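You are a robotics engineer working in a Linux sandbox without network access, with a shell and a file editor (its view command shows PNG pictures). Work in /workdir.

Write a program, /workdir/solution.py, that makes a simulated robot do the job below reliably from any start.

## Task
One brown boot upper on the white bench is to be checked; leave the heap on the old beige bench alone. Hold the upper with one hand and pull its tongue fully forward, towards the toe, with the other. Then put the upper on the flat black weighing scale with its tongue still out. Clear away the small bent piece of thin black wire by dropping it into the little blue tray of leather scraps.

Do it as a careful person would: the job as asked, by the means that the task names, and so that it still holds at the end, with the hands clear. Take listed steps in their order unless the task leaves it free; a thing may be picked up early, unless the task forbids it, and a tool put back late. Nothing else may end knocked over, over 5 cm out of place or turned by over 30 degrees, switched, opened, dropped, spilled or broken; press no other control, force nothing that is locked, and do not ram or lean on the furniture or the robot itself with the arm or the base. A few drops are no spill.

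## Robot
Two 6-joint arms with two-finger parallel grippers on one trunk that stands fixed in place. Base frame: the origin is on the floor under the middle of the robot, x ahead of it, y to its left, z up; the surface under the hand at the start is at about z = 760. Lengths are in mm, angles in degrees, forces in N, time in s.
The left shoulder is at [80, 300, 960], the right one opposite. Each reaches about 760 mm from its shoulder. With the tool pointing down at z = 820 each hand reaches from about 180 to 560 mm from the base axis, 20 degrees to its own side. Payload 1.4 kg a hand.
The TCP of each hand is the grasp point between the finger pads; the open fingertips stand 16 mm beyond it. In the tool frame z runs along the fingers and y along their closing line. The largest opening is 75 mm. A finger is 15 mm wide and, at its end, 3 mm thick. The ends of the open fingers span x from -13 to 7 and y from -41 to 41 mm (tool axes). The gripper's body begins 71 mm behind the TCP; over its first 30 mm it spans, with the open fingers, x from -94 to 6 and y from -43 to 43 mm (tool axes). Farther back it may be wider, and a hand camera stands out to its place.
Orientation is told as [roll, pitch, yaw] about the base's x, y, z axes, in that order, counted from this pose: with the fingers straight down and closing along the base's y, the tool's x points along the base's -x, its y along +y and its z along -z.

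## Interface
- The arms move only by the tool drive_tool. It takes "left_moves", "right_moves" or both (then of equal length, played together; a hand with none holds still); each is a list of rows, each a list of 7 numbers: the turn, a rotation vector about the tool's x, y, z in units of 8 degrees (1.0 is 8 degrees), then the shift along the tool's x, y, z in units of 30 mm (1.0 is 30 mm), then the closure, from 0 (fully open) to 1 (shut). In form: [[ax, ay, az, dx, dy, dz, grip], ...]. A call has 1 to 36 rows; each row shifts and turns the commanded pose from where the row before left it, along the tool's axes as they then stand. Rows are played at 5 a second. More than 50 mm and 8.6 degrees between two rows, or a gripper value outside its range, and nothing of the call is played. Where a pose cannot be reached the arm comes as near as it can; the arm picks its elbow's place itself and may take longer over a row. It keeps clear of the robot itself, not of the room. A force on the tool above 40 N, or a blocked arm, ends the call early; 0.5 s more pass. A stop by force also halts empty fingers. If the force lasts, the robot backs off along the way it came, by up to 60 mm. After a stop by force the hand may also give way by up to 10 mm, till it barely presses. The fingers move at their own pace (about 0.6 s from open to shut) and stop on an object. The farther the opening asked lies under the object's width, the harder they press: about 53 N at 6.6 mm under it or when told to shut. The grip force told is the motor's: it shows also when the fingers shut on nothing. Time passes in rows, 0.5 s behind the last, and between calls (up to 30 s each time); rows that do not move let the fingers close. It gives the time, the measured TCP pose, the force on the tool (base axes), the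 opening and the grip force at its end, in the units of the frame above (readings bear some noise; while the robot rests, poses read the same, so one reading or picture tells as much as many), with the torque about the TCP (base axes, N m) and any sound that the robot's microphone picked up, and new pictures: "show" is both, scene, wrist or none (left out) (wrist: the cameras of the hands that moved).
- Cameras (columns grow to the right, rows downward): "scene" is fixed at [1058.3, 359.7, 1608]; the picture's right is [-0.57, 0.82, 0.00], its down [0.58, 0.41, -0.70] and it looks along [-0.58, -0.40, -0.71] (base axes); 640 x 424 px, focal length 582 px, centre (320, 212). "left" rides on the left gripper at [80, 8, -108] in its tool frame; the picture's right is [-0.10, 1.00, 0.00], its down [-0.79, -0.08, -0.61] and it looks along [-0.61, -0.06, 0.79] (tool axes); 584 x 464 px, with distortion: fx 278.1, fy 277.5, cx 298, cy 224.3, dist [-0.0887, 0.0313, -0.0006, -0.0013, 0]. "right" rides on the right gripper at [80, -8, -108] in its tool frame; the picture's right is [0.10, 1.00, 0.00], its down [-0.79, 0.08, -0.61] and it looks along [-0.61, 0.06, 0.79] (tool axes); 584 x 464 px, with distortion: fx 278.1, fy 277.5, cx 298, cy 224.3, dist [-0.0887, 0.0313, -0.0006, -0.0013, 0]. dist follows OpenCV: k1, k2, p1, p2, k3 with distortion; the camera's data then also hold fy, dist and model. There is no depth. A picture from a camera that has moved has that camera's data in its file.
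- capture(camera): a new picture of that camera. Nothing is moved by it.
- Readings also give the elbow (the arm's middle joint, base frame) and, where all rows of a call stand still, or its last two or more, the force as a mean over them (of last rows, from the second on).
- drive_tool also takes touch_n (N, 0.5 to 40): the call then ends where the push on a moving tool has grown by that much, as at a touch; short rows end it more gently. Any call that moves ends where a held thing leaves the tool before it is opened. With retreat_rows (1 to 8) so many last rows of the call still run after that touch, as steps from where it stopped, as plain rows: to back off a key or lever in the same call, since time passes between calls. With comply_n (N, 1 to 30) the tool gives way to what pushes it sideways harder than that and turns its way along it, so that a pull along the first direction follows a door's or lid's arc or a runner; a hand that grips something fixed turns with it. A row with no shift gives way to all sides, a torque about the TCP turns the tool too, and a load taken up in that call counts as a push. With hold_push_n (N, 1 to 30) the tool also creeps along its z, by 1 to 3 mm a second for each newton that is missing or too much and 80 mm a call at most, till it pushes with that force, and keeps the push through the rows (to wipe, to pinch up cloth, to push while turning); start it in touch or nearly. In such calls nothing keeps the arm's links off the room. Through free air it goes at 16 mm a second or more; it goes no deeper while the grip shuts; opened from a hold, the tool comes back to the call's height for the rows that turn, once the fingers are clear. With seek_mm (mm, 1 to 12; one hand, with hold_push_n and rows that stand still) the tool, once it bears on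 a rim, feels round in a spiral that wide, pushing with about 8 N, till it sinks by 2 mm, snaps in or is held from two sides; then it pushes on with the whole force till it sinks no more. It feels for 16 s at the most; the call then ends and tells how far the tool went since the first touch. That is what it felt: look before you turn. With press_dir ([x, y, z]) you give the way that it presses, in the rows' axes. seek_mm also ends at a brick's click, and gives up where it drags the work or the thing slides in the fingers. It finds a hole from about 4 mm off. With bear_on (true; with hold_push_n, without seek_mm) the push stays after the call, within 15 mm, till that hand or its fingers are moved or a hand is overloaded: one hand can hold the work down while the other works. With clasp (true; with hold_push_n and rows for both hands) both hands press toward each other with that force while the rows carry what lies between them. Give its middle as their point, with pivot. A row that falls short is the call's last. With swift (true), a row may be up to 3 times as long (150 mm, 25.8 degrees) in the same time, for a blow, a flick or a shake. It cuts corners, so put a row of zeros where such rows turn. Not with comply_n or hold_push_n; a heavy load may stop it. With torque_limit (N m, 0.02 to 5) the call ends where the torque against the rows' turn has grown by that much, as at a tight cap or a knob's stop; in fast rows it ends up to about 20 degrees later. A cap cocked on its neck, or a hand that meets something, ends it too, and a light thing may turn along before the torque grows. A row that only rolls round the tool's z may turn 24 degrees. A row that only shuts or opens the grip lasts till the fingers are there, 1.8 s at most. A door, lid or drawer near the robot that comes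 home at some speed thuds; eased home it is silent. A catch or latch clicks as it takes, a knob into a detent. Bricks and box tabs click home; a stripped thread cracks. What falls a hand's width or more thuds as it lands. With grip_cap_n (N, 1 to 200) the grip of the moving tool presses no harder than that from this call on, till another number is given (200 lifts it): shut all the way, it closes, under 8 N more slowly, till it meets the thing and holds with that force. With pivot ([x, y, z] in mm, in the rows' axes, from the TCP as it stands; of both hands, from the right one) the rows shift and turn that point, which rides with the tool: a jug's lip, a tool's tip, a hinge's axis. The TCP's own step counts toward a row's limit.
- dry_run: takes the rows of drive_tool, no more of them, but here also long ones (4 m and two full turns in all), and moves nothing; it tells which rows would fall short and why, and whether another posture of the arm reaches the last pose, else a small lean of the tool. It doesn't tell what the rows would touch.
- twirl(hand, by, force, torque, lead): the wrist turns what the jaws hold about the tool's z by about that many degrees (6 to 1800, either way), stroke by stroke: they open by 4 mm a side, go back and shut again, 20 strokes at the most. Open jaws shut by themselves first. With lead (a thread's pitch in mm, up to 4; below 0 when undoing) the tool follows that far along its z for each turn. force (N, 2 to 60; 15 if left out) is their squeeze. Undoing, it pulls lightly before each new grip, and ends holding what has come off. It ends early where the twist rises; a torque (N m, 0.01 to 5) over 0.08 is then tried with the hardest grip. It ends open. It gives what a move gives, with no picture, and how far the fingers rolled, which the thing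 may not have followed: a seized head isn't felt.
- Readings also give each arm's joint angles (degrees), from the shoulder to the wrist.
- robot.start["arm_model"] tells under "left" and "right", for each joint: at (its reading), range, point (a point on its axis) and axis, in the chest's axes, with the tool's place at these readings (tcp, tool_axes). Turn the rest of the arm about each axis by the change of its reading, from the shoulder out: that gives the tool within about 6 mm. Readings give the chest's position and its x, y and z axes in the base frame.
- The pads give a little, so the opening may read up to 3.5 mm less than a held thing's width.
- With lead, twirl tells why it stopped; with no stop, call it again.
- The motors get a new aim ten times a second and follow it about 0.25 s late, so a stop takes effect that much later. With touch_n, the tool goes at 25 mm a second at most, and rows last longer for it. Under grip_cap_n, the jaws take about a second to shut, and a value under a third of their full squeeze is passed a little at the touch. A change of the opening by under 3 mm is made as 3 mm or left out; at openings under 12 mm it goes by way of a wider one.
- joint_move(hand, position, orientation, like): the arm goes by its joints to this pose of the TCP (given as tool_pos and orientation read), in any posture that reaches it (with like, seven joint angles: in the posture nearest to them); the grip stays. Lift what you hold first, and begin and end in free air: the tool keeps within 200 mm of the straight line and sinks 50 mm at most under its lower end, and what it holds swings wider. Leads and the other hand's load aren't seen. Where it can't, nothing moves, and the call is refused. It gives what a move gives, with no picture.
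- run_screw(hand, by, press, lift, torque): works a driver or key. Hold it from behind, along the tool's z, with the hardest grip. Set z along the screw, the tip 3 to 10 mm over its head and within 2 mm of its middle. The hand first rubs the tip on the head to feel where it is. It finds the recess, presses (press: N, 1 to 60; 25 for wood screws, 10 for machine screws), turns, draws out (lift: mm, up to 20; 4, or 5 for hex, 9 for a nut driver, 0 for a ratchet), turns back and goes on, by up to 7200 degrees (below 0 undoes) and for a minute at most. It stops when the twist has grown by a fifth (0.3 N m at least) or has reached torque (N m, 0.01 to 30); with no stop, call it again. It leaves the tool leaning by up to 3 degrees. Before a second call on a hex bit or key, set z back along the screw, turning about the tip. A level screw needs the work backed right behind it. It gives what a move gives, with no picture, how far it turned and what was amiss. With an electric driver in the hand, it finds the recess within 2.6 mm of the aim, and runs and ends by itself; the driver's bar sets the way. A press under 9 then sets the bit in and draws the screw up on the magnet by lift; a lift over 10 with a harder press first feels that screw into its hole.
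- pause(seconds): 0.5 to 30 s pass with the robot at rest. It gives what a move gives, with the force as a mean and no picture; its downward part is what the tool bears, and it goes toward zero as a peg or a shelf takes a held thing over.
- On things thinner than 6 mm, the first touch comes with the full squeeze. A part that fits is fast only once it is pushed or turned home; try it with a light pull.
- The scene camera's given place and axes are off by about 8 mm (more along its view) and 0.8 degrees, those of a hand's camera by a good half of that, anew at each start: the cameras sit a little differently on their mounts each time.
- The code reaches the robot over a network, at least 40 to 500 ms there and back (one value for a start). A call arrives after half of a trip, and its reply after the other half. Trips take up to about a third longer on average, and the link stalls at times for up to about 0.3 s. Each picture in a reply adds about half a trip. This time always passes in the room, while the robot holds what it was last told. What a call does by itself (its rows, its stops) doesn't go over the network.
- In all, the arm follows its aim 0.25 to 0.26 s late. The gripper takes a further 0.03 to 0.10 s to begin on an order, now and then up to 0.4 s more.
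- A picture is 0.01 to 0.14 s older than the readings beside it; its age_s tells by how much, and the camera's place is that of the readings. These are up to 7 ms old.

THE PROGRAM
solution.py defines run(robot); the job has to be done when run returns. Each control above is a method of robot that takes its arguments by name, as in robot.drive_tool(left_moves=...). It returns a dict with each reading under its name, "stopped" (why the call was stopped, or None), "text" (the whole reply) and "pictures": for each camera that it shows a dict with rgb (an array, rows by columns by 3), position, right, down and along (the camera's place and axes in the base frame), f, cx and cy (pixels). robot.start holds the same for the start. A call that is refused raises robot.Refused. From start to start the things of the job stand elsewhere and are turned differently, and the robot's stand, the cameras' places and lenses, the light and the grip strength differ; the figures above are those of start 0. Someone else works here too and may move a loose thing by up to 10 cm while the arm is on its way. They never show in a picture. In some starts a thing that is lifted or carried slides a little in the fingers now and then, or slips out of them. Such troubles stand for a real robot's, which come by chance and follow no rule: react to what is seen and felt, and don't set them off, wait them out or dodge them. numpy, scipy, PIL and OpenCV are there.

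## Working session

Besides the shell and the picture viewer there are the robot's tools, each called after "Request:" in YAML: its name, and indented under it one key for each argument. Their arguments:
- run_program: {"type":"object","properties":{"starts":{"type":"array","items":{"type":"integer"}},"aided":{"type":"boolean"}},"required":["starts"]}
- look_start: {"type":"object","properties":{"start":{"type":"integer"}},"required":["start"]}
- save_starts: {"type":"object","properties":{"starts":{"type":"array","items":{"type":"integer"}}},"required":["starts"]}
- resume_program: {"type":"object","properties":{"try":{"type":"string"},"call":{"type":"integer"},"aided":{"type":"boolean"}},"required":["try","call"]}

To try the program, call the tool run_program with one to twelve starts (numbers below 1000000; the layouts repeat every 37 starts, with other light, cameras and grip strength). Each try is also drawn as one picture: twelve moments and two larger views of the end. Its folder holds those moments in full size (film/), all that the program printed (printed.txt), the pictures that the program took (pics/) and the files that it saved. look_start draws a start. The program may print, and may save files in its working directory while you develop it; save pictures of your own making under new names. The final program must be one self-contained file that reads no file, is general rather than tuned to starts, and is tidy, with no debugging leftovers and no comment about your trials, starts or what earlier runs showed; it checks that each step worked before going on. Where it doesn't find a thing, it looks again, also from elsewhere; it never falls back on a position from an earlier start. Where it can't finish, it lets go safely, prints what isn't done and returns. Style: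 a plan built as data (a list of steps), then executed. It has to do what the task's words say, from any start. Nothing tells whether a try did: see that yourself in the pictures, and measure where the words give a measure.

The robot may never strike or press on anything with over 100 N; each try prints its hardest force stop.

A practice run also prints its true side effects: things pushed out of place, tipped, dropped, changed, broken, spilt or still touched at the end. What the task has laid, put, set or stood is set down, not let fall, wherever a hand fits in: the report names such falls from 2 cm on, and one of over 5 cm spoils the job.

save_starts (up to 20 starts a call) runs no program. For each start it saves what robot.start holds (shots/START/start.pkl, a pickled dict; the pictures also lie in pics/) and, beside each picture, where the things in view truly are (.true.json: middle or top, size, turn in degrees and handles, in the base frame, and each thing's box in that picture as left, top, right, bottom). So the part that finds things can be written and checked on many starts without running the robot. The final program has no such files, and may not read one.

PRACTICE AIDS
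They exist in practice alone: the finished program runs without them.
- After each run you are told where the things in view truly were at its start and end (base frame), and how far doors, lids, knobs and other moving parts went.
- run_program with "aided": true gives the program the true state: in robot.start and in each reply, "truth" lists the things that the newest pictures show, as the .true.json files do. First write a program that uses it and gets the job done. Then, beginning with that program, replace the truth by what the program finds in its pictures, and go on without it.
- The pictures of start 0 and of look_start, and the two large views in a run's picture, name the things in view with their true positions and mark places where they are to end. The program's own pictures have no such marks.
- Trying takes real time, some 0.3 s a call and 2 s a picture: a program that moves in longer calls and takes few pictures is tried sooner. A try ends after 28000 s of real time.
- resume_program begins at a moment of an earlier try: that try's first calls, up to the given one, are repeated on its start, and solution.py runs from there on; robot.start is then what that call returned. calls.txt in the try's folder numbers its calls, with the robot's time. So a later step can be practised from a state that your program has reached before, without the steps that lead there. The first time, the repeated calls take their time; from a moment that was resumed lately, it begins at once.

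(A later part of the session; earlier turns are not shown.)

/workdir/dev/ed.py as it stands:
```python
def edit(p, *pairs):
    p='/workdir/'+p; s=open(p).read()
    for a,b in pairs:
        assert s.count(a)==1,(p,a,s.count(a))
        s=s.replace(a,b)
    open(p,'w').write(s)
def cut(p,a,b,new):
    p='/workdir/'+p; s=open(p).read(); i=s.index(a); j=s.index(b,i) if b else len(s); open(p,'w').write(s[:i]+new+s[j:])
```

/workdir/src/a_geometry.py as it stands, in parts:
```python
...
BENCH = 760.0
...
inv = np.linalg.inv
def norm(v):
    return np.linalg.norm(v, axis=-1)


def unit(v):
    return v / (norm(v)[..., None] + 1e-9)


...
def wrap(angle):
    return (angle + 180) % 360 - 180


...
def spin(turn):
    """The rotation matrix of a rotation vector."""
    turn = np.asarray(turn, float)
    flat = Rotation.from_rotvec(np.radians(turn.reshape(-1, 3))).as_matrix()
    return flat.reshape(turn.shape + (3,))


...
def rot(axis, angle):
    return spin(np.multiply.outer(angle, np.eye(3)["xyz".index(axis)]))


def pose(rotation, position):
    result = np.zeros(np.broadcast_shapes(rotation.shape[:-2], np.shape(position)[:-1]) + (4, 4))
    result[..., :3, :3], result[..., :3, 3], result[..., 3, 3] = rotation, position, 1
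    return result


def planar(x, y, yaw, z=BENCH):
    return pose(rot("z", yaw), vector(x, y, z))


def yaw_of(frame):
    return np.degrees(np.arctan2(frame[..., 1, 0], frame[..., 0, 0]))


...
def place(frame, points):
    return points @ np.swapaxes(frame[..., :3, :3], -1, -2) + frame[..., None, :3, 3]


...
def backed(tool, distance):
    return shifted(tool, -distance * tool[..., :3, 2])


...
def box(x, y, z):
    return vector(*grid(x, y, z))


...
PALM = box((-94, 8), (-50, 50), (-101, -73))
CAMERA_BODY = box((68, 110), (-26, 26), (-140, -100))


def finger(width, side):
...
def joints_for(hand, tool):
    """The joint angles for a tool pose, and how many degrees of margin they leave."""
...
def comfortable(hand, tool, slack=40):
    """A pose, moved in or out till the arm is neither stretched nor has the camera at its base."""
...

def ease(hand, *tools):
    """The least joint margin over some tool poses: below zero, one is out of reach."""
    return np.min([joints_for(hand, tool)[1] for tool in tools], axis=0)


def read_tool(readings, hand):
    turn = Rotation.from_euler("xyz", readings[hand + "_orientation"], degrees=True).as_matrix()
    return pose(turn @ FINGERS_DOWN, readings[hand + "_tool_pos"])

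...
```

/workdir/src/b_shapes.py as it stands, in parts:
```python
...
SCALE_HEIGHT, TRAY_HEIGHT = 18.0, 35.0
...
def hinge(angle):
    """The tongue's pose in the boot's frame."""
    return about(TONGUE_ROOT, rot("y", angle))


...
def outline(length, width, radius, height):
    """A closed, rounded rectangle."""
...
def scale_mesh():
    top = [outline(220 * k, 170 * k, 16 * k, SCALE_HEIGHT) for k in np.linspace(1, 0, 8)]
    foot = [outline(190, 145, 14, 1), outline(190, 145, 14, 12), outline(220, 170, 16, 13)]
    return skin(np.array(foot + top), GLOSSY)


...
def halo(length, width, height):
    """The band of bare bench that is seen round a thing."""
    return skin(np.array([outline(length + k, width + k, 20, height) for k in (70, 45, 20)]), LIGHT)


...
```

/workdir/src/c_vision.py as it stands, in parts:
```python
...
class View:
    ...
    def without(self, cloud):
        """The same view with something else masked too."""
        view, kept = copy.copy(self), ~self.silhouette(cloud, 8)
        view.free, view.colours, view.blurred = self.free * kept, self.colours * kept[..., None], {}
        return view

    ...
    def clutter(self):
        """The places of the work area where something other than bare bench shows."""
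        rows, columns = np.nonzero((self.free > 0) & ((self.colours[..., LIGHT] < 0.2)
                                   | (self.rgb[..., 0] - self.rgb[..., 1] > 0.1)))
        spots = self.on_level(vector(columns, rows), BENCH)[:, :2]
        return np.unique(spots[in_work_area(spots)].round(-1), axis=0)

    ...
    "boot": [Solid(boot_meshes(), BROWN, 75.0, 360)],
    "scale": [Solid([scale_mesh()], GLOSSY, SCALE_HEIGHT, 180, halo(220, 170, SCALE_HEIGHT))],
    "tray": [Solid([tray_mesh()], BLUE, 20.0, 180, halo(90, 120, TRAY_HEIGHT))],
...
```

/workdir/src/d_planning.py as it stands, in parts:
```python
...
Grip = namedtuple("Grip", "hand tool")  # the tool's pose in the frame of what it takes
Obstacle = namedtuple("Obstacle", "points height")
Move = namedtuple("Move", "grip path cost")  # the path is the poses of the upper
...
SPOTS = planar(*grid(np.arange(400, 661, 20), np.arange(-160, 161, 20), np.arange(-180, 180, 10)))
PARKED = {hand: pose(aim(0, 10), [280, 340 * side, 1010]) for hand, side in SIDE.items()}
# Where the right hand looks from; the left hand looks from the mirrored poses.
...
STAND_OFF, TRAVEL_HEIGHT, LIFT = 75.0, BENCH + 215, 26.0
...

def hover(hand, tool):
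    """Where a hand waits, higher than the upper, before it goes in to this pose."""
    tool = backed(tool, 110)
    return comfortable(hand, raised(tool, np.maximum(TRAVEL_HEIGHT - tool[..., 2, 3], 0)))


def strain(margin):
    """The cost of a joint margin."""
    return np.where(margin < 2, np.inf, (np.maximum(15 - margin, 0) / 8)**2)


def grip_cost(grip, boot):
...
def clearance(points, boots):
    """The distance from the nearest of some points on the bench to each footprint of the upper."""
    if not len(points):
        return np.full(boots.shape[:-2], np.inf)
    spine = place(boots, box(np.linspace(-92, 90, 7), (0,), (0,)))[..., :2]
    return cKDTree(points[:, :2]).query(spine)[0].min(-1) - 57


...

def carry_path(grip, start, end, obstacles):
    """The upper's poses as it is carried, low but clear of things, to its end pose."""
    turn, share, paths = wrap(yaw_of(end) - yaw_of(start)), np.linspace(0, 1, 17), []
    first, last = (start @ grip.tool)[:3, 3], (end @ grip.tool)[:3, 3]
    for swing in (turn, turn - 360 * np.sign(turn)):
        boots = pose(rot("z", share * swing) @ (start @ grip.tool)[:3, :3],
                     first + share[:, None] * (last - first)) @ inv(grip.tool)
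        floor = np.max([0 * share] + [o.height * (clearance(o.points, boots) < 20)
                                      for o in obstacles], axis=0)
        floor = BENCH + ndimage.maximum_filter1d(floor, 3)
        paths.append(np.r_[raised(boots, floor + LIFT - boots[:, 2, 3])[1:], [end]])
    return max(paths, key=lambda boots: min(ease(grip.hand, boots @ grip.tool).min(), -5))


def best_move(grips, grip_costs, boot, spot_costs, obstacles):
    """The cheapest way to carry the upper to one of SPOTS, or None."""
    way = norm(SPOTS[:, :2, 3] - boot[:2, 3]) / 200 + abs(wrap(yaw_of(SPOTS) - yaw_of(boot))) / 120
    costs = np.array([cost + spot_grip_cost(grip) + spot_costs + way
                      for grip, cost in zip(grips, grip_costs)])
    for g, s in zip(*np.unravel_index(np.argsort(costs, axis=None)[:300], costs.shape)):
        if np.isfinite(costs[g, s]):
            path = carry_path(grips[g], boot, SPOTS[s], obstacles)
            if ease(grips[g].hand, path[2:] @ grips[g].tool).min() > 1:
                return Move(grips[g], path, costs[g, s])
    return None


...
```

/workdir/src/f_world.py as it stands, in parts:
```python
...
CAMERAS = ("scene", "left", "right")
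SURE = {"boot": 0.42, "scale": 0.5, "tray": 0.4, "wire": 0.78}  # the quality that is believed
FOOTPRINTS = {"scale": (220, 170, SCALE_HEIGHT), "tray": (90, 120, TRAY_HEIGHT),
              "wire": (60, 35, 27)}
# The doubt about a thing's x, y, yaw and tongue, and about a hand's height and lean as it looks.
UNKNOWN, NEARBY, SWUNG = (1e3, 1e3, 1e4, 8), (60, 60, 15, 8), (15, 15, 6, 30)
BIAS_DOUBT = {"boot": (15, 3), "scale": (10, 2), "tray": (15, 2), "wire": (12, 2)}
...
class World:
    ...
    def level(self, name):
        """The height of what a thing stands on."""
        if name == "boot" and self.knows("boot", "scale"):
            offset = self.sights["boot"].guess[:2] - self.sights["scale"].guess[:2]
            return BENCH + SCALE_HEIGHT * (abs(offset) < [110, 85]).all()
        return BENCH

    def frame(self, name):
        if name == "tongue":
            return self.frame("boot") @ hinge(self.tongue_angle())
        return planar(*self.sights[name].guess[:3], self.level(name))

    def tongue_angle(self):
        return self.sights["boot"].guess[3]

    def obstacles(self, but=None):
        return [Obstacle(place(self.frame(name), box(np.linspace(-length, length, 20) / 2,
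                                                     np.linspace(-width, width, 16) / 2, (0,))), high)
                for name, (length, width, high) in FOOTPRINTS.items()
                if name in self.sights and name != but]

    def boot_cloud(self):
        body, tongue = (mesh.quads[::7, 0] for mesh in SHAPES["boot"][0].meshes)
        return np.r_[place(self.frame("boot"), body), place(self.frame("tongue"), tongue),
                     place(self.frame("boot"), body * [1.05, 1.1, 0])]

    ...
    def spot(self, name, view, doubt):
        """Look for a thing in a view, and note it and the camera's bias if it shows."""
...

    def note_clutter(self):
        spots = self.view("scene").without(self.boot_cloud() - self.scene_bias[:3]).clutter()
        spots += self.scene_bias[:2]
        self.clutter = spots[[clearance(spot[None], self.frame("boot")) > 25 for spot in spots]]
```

View /workdir/viz/a.png

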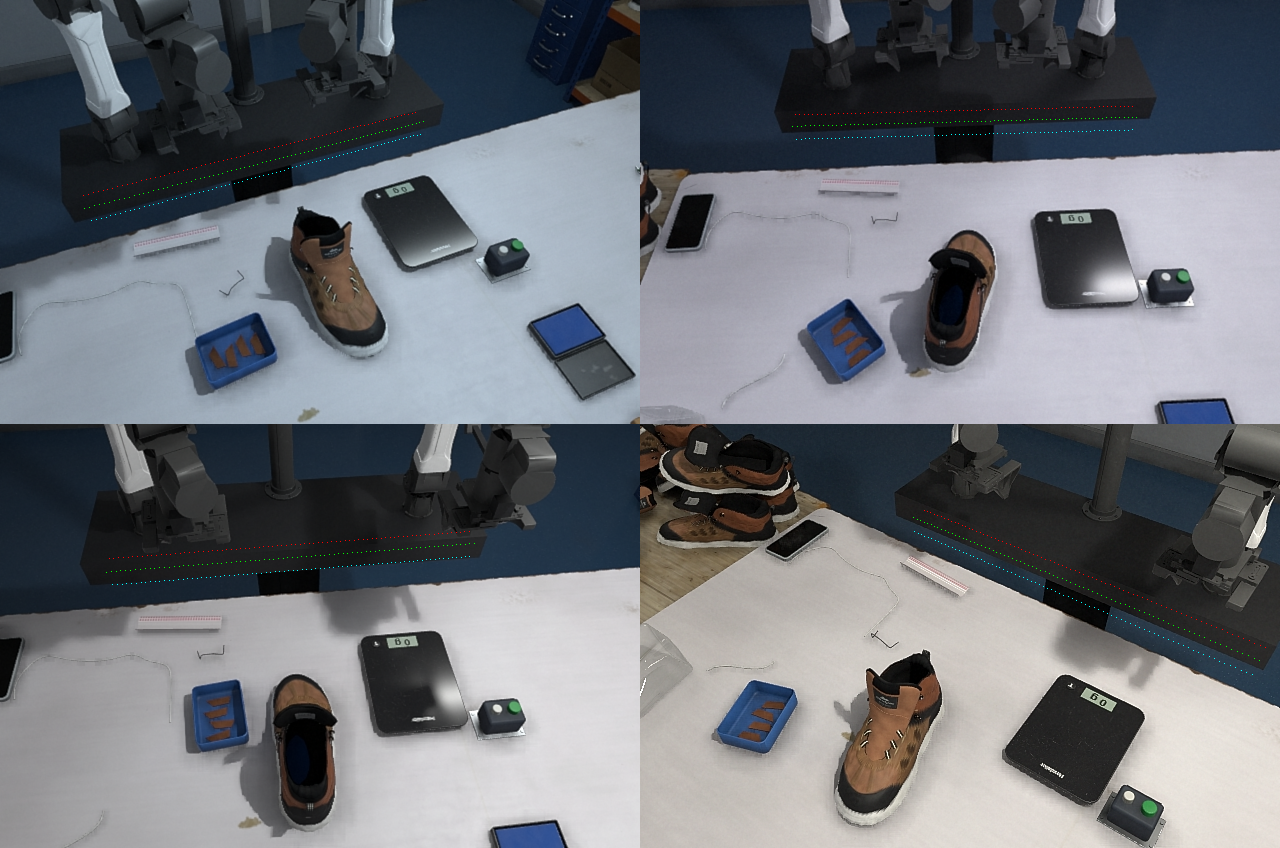

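```bash
cd /workdir; for f in runs/0{19,20,21,22}_*/log.txt; do grep -h -A1 "^shut_on boot" $f | grep -o " w[0-9.]*" | tr -d '\n'; done; echo; grep -n -B14 -A22 "c152 " runs/022_start34/log.txt | cut -c1-150; echo ...;  grep -n -B16 -A50 "c234 " runs/022_start34/log.txt | cut -c1-150
```

```text
 w9.0 w9.6 w10.4 w11.7 w8.4 w9.6 w8.2 w7.9 w10.7 w10.1 w9.9 w9.9 w8.3 w8.8
165-   c140 t210 n2 r[468 -39 874][-3 -18 -7] F[2 2 1] w40.3 m7   
166-   c141 t211 n1 r[468 -38 874][-3 -17 -7] F[-6 -4 -0] w40.3 m6   
167-  f52 boot/right q0.39 [400 10 165 4] b[2.5 -2.1 -0.8]  T[399 -2 169 6] z0 tilt0 
168-   c143 t213 n1 r[463 -38 873][-4 -16 -8] F[-10 -8 -2] w40.3 m5   
169-  f53 boot/right q0.44 [400 11 166 6] b[4.0 -2.6 -1.0]  T[399 -2 169 6] z0 tilt0 
170-shut_on boot right
171-   c145 t217 n3 r[464 -39 873][-4 -16 -8] F[1 1 2] w9.9 m5 {'grip_cap_n': 200}  
172-  f54 boot/scene q0.74 [407 4 169 6] b[10.9 1.1 0.1] h-1 T[399 -2 169 6] z0 tilt0 
173-carry_upper [400 0 -30 61]
174-   c147 t219 n2 r[462 -41 893][-4 -16 -8] F[-5 -4 -3] w11.4 m4   
175-  f55 boot/scene q0.68 [422 1 168 6] b[14.1 -0.8 -0.8] h13 T[406 -5 170 4] z0 tilt0 
176-   c149 t221 n2 r[450 -37 899][-5 -16 -7] F[8 7 -1] w7.3 m4   
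177-  f56 boot/scene q0.64 [405 -2 172 6] b[10.8 0.4 -1.5] h16 T[391 -8 173 4] z3 tilt2 
178-   c151 t223 n2 r[447 -38 908][-5 -17 -10] F[-1 -1 -4] w7.0 m4   
179:   c152 t225 n16 r[435 -27 918][-4 -19 10] F[-1 0 -2] w0.0 m9  stopped in row 9 (right hand): the held thing left the tool; the commanded pose is 
180-!! Setback a move was stopped (stopped in row 9 (right hand): the held thing left the tool; the commanded pose is now the measured one)
181-recover
182-let_go
183-   c153 t227 n3 r[435 -27 918][-4 -19 10] F[-2 -2 -1] w40.0 m9 {'grip_cap_n': 200}  
184-   c154 t229 n10 r[357 -56 1019][-3 -19 10] F[4 3 3] w40.0 m11   
185-   c155 t233 n16 r[278 -339 1007][2 -9 -0] F[5 1 4] w40.0 m13   
186-   c156 t234 n1 r[279 -341 1007][2 -9 -0] F[-1 2 -1] w40.0 m13   
187-  f57 boot/scene q0.74 [396 -7 186 2] b[7.9 -0.0 0.0]  T[388 -13 -174 2] z0 tilt0 
188-  f58 tray/scene q0.66 [502 -152 -84 -0] b[7.9 -0.0 0.0]  T[498 -156 777 -84] 
189-  f59 wire/scene q0.98 [361 -175 -84 -1] b[7.9 -0.0 -0.0]  T[349 -177 774 -83] 
190-fetch_upper
191-take_upper right [-72 31 115] z[-0.31 0.07 -0.95]
192-   c158 t241 n16 r[394 -62 978][-3 -16 12] F[-3 -2 -2] w40.0 m11   
193-   c159 t242 n1 r[398 -58 976][-3 -17 11] F[-2 -2 -1] w40.0 m11   
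194-   c160 t243 n3 r[398 -57 976][-3 -17 11] F[-3 -4 -2] w40.0 m11 {'grip_cap_n': 200}  
195-  f60 boot/right q0.50 [393 -6 181 5] b[1.8 -2.6 0.9]  T[388 -13 -174 2] z0 tilt0 
196-  f61 boot/scene q0.73 [396 -7 185 2] b[7.9 -0.0 -0.0]  T[388 -13 -174 2] z0 tilt0 
197-   c163 t248 n5 r[445 -27 945][-4 -19 8] F[-7 -6 -4] w40.0 m4   
198-  f62 boot/right q0.54 [390 -1 180 4] b[0.5 -2.2 1.4]  T[388 -13 -174 2] z0 tilt0 
199-   c165 t250 n5 r[463 -28 877][-4 -19 7] F[2 3 1] w40.0 m8   
200-   c166 t251 n1 r[462 -31 871][-4 -19 6] F[0 1 1] w40.0 m9   
201-   c167 t252 n1 r[462 -31 871][-4 -19 7] F[-2 -1 -1] w40.0 m9   
...
262-   c220 t346 n4 r[483 -50 898][78 0 -14] F[-7 1 5] w18.5 m25   
263-   c221 t347 n3 r[484 -55 891][77 3 -15] F[-3 1 2] w45.5 m25 {'grip_cap_n': 200}  
264-   c222 t349 n6 r[466 -126 899][76 6 -15] F[3 1 -3] w45.5 m18   
265-  f81 boot/right q0.53 [392 16 -32 75] b[-3.0 -0.5 -3.1]  T[393 13 -33 75] z0 tilt0 
266-   c224 t353 n10 r[434 -229 975][76 7 -15] F[-0 1 -4] w45.5 m12   
267-   c225 t356 n16 r[281 -340 1017][1 -8 -1] F[2 -2 2] w45.5 m10   
268-   c226 t357 n1 r[280 -340 1013][1 -7 0] F[-0 1 0] w45.5 m11   
269-  f82 boot/scene q0.67 [393 7 -32 75] b[11.7 2.0 2.2] h2 T[393 13 -33 75] z0 tilt0 
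270-weigh_upper
271-  f83 scale/scene q0.69 [456 200 -4 0] b[7.9 -0.0 -0.0]  T[455 212 769 -91] 
272-carry_upper [474 199 -24 61]
273-   c229 t360 n2 l[350 77 894][16 -52 -40] F[-1 0 -5] w8.3 m32   
274-  f84 boot/scene q0.68 [386 12 -31 75] b[13.2 -1.1 -1.0] h5 T[389 18 -32 75] z-6 tilt5 
275-   c231 t362 n2 l[356 77 908][16 -52 -40] F[-1 -1 -4] w8.3 m35   
276-  f85 boot/scene q0.69 [389 11 -31 75] b[10.6 -1.4 -1.3] h16 T[393 17 -32 75] z7 tilt6 
277-   c233 t364 n1 l[360 75 913][15 -53 -41] F[1 -3 -2] w8.3 m35   
278:   c234 t365 n7 l[378 83 964][14 -59 -38] F[-0 -0 0] w0.0 m38  stopped in row 5 (left hand): the held thing left the tool; the commanded pose is n
279-!! Setback a move was stopped (stopped in row 5 (left hand): the held thing left the tool; the commanded pose is now the measured one)
280-recover
281-let_go
282-   c235 t367 n3 l[378 82 964][14 -59 -38] F[-0 -1 0] w40.0 m38 {'grip_cap_n': 200}  
283-   c236 t370 n16 l[279 339 1010][0 -11 0] F[-2 -1 -3] w40.0 m15   
284-   c237 t371 n1 l[280 341 1012][0 -11 -0] F[1 0 1] w40.0 m14   
285-  f86 boot/scene q0.77 [383 36 -29 71] b[7.9 -0.0 -0.0]  T[385 42 -30 74] z0 tilt0 
286-  f87 tray/scene q0.65 [490 -161 96 -0] b[7.9 -0.0 -0.0]  T[498 -156 777 -84] 
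287-  f88 wire/scene q0.98 [349 -184 -83 -2] b[7.9 0.0 -0.0]  T[349 -177 774 -83] 
288-hold_upper
289-take_upper left [-72 32 115] z[0.84 0.13 -0.52]
290-   c239 t379 n16 l[248 130 983][13 -59 -35] F[-0 -2 2] w40.0 m27   
291-   c240 t380 n1 l[247 132 976][13 -59 -35] F[-2 -4 1] w40.0 m26   
292-   c241 t381 n3 l[247 132 976][13 -59 -35] F[-1 -2 1] w40.0 m26 {'grip_cap_n': 200}  
293-  f89 boot/left q0.72 [382 37 -31 73] b[-1.5 -1.6 1.4]  T[385 42 -30 74] z0 tilt0 
294-  f90 boot/scene q0.77 [383 36 -29 70] b[7.9 0.0 -0.0]  T[385 42 -30 74] z0 tilt0 
295-   c244 t385 n5 l[278 126 916][16 -58 -38] F[-2 -0 2] w40.0 m15   
296-  f91 boot/left q0.48 [382 38 -31 71] b[-2.6 -1.5 0.6]  T[385 42 -30 74] z0 tilt0 
297-   c246 t388 n5 l[335 105 873][14 -57 -38] F[-6 3 2] w40.0 m19   
298-   c247 t389 n1 l[336 104 875][14 -57 -38] F[-0 -0 -3] w40.0 m19   
299-   c248 t390 n1 l[336 104 876][15 -57 -38] F[-0 2 -2] w40.0 m19   
300-  f92 boot/left q0.45 [385 40 -30 71] b[-1.3 0.6 0.2]  T[385 42 -30 74] z0 tilt0 
301-shut_on boot left
302-   c250 t393 n3 l[337 105 877][16 -58 -38] F[0 0 -0] w8.8 m19 {'grip_cap_n': 200}  
303-  f93 boot/scene q0.74 [378 38 -32 71] b[10.8 1.0 0.7] h-5 T[383 42 -32 74] z0 tilt0 
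304-weigh_upper
305-  f94 scale/scene q0.64 [455 202 -4 -0] b[7.9 0.0 -0.0]  T[455 212 769 -91] 
306-carry_upper [473 201 -24 44]
307-   c253 t396 n3 l[332 109 896][16 -54 -39] F[1 0 -7] w8.8 m23   
308-  f95 boot/scene q0.72 [368 43 -32 71] b[9.1 -1.3 -1.8] h9 T[374 48 -33 74] z4 tilt4 
309-   c255 t399 n2 l[339 103 910][16 -55 -39] F[0 1 -2] w8.8 m26   
310-  f96 boot/scene q0.75 [377 37 -32 71] b[8.1 -0.6 -0.6] h24 T[384 42 -32 74] z25 tilt2 
311-   c257 t401 n5 l[362 140 934][15 -57 -36] F[2 -3 -3] w8.8 m27   
312-  f97 boot/scene q0.82 [400 73 -29 71] b[8.5 0.4 -0.2] h49 T[408 77 -30 74] z53 tilt1 
313-   c259 t404 n5 l[384 186 930][15 -57 -34] F[-0 -1 -1] w8.8 m26   
314-  f98 boot/scene q0.81 [422 120 -28 71] b[13.2 0.8 0.1] h40 T[432 123 -28 74] z51 tilt2 
315-   c261 t406 n4 l[405 221 931][15 -56 -31] F[-2 1 -2] w8.8 m28   
316-  f99 boot/scene q0.78 [444 159 -26 71] b[9.5 0.4 -0.9] h38 T[455 160 -26 74] z48 tilt2 
317-   c263 t408 n5 l[430 259 938][16 -57 -30] F[-6 -1 -4] w8.8 m32   
318-  f100 boot/scene q0.78 [474 199 -24 71] b[3.4 1.5 -1.1] h50 T[483 200 -23 74] z58 tilt2 
319-   c265 t410 n2 l[434 260 926][18 -58 -32] F[-1 1 0] w8.8 m30   
320-   c266 t411 n1 l[428 259 918][19 -57 -32] F[2 2 1] w8.8 m28   
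321-   c267 t413 n8 l[428 258 899][20 -57 -33] F[3 0 -1] w8.8 m25 {'hold_push_n': 3}  
322-   c268 t415 n8 l[432 258 895][20 -58 -33] F[-1 1 4] w8.8 m25 {'hold_push_n': 3}  
323-  f101 boot/scene q0.74 [479 200 -23 71] b[7.3 -0.0 1.0] h8 T[488 201 -23 74] z18 tilt1 
324-  f102 scale/scene q0.43 [458 197 -2 -0] b[7.9 0.0 -0.0]  T[455 212 769 -91] 
325-release_upper
326-let_go
327-   c271 t419 n3 l[438 256 902][22 -60 -35] F[-1 0 2] w39.8 m25 {'grip_cap_n': 200}  
328-   c272 t422 n10 l[341 272 971][22 -60 -35] F[1 -0 -3] w39.8 m21   
```

```bash
cd /workdir/dev; cat ed.py p1.py p2.py | head -150
```

```text
def edit(p, *pairs):
    p='/workdir/'+p; s=open(p).read()
    for a,b in pairs:
        assert s.count(a)==1,(p,a,s.count(a))
        s=s.replace(a,b)
    open(p,'w').write(s)
def cut(p,a,b,new):
    p='/workdir/'+p; s=open(p).read(); i=s.index(a); j=s.index(b,i) if b else len(s); open(p,'w').write(s[:i]+new+s[j:])
from lib import *
globals().update(use('abcd'))
def obst(T,skip=()):
    o=[]
    for n,(l,w,h) in dict(scale=(220,170,18),tray=(90,120,35),wire=(60,35,27)).items():
        if n not in skip: o.append(Obstacle(place(planar(*T[n]),box(np.linspace(-l/2,l/2,l//10),np.linspace(-w/2,w/2,w//10),(0,))),h))
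    return o
f=lambda B:f'({B[0,3]:.0f},{B[1,3]:.0f},{yaw_of(B):.0f})'
def gname(g): z=g.tool[:3,2]; return f"{g.hand[0]}{'+' if g.tool[1,3]>0 else '-'}{np.degrees(np.arctan2(z[0],-z[2])):.0f}"
flat=lambda B: planar(B[0,3],B[1,3],yaw_of(B))
def plan(s,shift=(0,0),rest=True):
    t0=time.time(); T=start_truth(s); B=planar(*T['boot']); O=obst(T); st=load(s); v=View(st['pictures']['scene'],'scene',st)
    cl=v.without(place(B,np.concatenate([m.quads[::5,0] for m in SHAPES['boot'][0].meshes])*1.15)).clutter(); P=np.concatenate([o.points for o in O])
    cl=cl[[clearance(c[None],B)>25 for c in cl]]
    B=shifted(B,[*shift,0]); msg=f'{s} {f(B)}'
    if clearance(P,B)<0: return None
    sc=None
    for k in range(4):
        h=cheapest(HOLDS,lambda g:grip_cost(g,B))
        if h: break
        if sc is None: sc=turning_costs(O,cl)
        a=best_turn(TURNS,B,sc,O); b=best_tow(HOOKS,B,sc,O,cl); m=min(filter(None,(a,b)),key=lambda m:m.cost,default=None)
        if m is None: msg+=' STUCK'; break
        E=flat(m.path[-1])
        if m is a: msg+=f" turn {gname(m.grip)} c{grip_cost(m.grip,B):.1f} up{m.path[:,2,3].max()-760:.0f} {f(E)} c{grip_cost(m.grip,E):.1f} room{clearance(P,E):.0f}/{clearance(cl,E):.0f}"
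        else: msg+=f" tow {m.grip.hand[0]}{[g is m.grip for g in HOOKS].index(True)//2} c{grip_cost(m.grip,B):.1f} {f(E)} room{clearance(P,m.path).min():.0f}/{clearance(cl,m.path[2:]).min():.0f}"
        B=E
    else: msg+=' LOOP'
    if h:
        msg+=f' hold {gname(h)} c{grip_cost(h,B):.1f}'
        if working_cost(B)>1.5:
            m=best_move(HOLDS[:1],[0],B,crowding(SPOTS,O,cl)+working_cost(SPOTS),O)
            if m is None: msg+=' NOWORK'
            else: B=flat(m.path[-1]); msg+=f' work {f(B)} room{clearance(P,B):.0f}'
        msg+=f' w{working_cost(B):.1f}'
        E=planar(T['scale'][0]+18,T['scale'][1],-20,778); p=carry_path(h,B,E,O); msg+=f" up{p[:,2,3].max()-760:.0f} m{ease('left',p@h.tool).min():.0f} c{grip_cost(h,E):.1f}"
    if not rest: return msg
    W=planar(*T['wire']); g=best_wire_grip(W,np.array([0,6,0.]),obst(T,('wire',)),np.zeros(6))
    if g is None: msg+=' NOWIRE'
    else: t=W@g.tool; msg+=f" | wire t{np.degrees(np.arccos(-t[2,2])):.0f} m{ease('right',t):.0f}"
    t=best_drop(planar(*T['tray']),obst(T,('wire',)),np.zeros(6)); t=t and planar(*T['tray'])@t.tool
    msg+=' NODROP' if t is None else f" drop t{np.degrees(np.arccos(-t[2,2])):.0f} h{place(t,FINGERTIP[None])[0,2]-760:.0f} sh{norm(place(t,PINCH_POINT[None])[0,:2]-T['tray'][:2]):.0f} m{ease('right',t):.0f}"
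    return msg+f' {time.time()-t0:.0f}s'
if __name__=='__main__':
    for s in (map(int,sys.argv[1:]) if sys.argv[1:] else range(37)): print(plan(s))
from p1 import *
ims=[]
for s in map(int,sys.argv[1:]):
    T=start_truth(s); B=planar(*T['boot']); O=obst(T); st=load(s); v=View(st['pictures']['scene'],'scene',st)
    cl=v.without(place(B,np.concatenate([m.quads[::5,0] for m in SHAPES['boot'][0].meshes])*1.15)).clutter()
    yy,xx=np.meshgrid(np.arange(420,-420,-2.),np.arange(900,200,-2.)); P=np.stack([xx,yy,0*xx+760],-1)
    im=sample(st['pictures']['scene']['rgb'],v.pixels(place(inv(v.frame),P.reshape(-1,3))).reshape(*xx.shape,2)).copy()
    px=lambda p:(int((420-p[1])/2),int((900-p[0])/2))
    for c in cl: cv2.circle(im,px(c),1,(255,0,0),-1)
    for x in range(300,900,100): cv2.putText(im,str(x),px((x,420)),0,.35,(255,0,255))
    for y in range(-300,400,100): cv2.putText(im,str(y),px((880,y)),0,.35,(255,0,255))
    cv2.putText(im,str(s),(380,340),0,.7,(255,255,0),2); ims.append(im)
sheet(ims,3)
```

```bash
cd /workdir/dev; cp -r ../src /workdir/dev/src_v22; python3 - <<'E'
from ed import *
edit('src/b_shapes.py',
('''    foot = [outline(190, 145, 14, 1), outline(190, 145, 14, 12), outline(220, 170, 16, 13)]
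''','''    foot = [outline(220, 180, 16, 1), outline(220, 170, 16, 13)]  # with the shadow of its rim
'''))
edit('src/c_vision.py',('halo(220, 170, SCALE_HEIGHT)','halo(220, 180, SCALE_HEIGHT)'))
edit('src/a_geometry.py',
('''CAMERA_BODY = box((68, 110), (-26, 26), (-140, -100))
''','''CAMERA_BODY = box((68, 110), (-26, 26), (-140, -100))
BEAM_EDGE = np.array([145.0, np.inf, 820.0])  # the front and top of the beam that bears the arms
'''),
('''def ease(hand, *tools):
    """The least joint margin over some tool poses: below zero, one is out of reach."""
    return np.min([joints_for(hand, tool)[1] for tool in tools], axis=0)
''','''def ease(hand, *tools):
    """The least margin, of joints and from the beam, over some tool poses: below 0 is too little."""
    def margin(tool):
        over_beam = norm(np.maximum(place(tool, CAMERA_BODY).mean(-2) - BEAM_EDGE, 0))
        return np.minimum(joints_for(hand, tool)[1], (over_beam - 50) / 1.5)

    return np.min([margin(tool) for tool in tools], axis=0)
'''))
edit('src/d_planning.py',
('Obstacle = namedtuple("Obstacle", "points height")','Obstacle = namedtuple("Obstacle", "points height risk")  # the risk of the upper passing over it'),
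('''PARKED = {hand''','''# How far a carry may stray from the straight way, in x, y and yaw.
DETOURS = box((0, -40, 40, 80, 120), (0, -120, -80, -40, 40, 80), (0, -50, -25, 25))
PARKED = {hand'''))
cut('src/d_planning.py','def hover(','def strain(','''def hover(hand, tool):
    """Where a hand waits before it goes in to this pose: above the upper, looking down at it."""
    tool = backed(tool, 110)
    fingers, position = tool[..., :3, 2], tool[..., :3, 3]
    too_level = np.maximum(np.degrees(np.arccos(np.clip(-fingers[..., 2:], -1, 1))) - 52, 0)
    dip = spin(too_level * unit(np.cross(fingers, [0, 0, -1])))
    return comfortable(hand, pose(dip @ tool[..., :3, :3],
                                  np.maximum(position, [-np.inf, -np.inf, TRAVEL_HEIGHT])))


''')
cut('src/d_planning.py','def carry_path(','def best_move(','''def carry_path(grip, start, end, obstacles, detours):
    """The upper's poses as it is carried low to its end pose, round things or else over them."""
    share, turn = np.linspace(0, 1, 17), wrap(yaw_of(end) - yaw_of(start))
    swings = np.array([turn, turn - 360 * np.sign(turn)])[:, None, None]
    bulges = detours[:, None] * np.sin(np.pi * share)[:, None]
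    first, last = start @ grip.tool, end @ grip.tool
    tools = pose(rot("z", share * swings + bulges[..., 2]) @ first[:3, :3],
                 first[:3, 3] + share[:, None] * (last - first)[:3, 3] + bulges * [1, 1, 0])
    boots = tools.reshape(-1, len(share), 4, 4) @ inv(grip.tool)
    floor, costs = 0, (np.tile(norm(detours), 2) + np.repeat(abs(swings), len(detours))) / 80
    for obstacle in obstacles:
        room = clearance(obstacle.points, boots)
        over = room < np.clip(room[0, [0, -1]].min() - 3, 5, 20)
        floor, costs = np.maximum(floor, obstacle.height * over), costs + obstacle.risk * over.sum(1)
    boots[..., 2, 3] = BENCH + LIFT + ndimage.maximum_filter1d(floor, 3)
    margins = ease(grip.hand, boots[:, 2:] @ grip.tool)
    costs += (np.maximum(10 - margins, 0)**2).mean(1) / 8 + 100 * (margins < 1).any(1)
    return np.r_[boots[np.argmin(costs), 1:], [end]]


''')
edit('src/d_planning.py',('carry_path(grips[g], boot, SPOTS[s], obstacles)','carry_path(grips[g], boot, SPOTS[s], obstacles, DETOURS[:1])'))
cut('src/f_world.py','FOOTPRINTS =','# The doubt about','''Footprint = namedtuple("Footprint", "thing x y height risk")
FOOTPRINTS = (Footprint("scale", (-110, 110), (-85, 85), SCALE_HEIGHT, 0),
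              Footprint("scale", (-94, -78), (-63, -47), SCALE_HEIGHT, 2),  # its tare button
              Footprint("tray", (-45, 45), (-60, 60), TRAY_HEIGHT, 2),
              Footprint("wire", (-30, 30), (-18, 18), 27, 1))
''')
cut('src/f_world.py','    def frame(self, name):','    def boot_cloud','''    def frame(self, name):
        if name == "tongue":
            return self.frame("boot") @ hinge(self.tongue_angle())
        x, y, yaw = self.sights[name].guess[:3]
        return planar(x, y, wrap(2 * yaw) / 2 if name == "scale" else yaw, self.level(name))

    def tongue_angle(self):
        return self.sights["boot"].guess[3]

    def obstacles(self, but=None):
        return [Obstacle(place(self.frame(name), box(np.linspace(*x, 18), np.linspace(*y, 16), (0,))),
                         height, risk)
                for name, x, y, height, risk in FOOTPRINTS if name in self.sights and name != but]

''')
edit('src/f_world.py',
('''UNKNOWN, NEARBY, SWUNG = (1e3, 1e3, 1e4, 8), (60, 60, 15, 8), (15, 15, 6, 30)''','''UNKNOWN, NEARBY = (1e3, 1e3, 1e4, 8), (60, 60, 15, 8)
HELD, SWUNG = (20, 20, 7, 8), (15, 15, 6, 30)'''),
('"scale": 0.5,','"scale": 0.55,'))
cut('src/f_world.py','    def note_clutter',None,'''    def note_clutter(self):
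        """Note where the scene camera shows things that are no part of the job."""
        view = self.view("scene").without(self.boot_cloud() - self.scene_bias[:3])
        for points, height, _ in self.obstacles():
            view = view.without(np.r_[points, points + [0, 0, height]] - self.scene_bias[:3])
        spots = view.clutter() + self.scene_bias[:2]
        self.clutter = spots[[clearance(spot[None], self.frame("boot")) > 25 for spot in spots]]


''')
E
tail -c 300 ../src/e_moving.py; cat build.sh; head -c 200 ../src/f_world.py
```

```text
(hand, PARKED[hand])[0], 2, 0)
            angles = Rotation.from_matrix(PARKED[hand][:3, :3] @ FINGERS_DOWN).as_euler("xyz", True)
            self.call(self.robot.joint_move, hand=hand, position=PARKED[hand][:3, 3].tolist(),
                      orientation=angles.tolist(), like=joints.tolist())
#!/bin/bash
# build.sh [debug [experiment.py]]
cd /workdir
python - "$1" "$2" <<'PY'
import glob,sys
parts=[open(f).read().strip('\n') for f in sorted(glob.glob('/workdir/src/[a-y]_*.py'))]
s='\n\n\n'.join(parts)+'\n'
if sys.argv[1]: s+=open('/workdir/dev/z_debug.py').read()
if sys.argv[2]: s+=open('/workdir/dev/'+sys.argv[2]).read()
compile(s,'solution.py','exec'); open('/workdir/solution.py','w').write(s); print(len(s.split('\n')),'lines')
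PY
# ----------------------------------------------------------------------------------------------
# Keeping track of the things
# -----------------------------------------------------------------------
```

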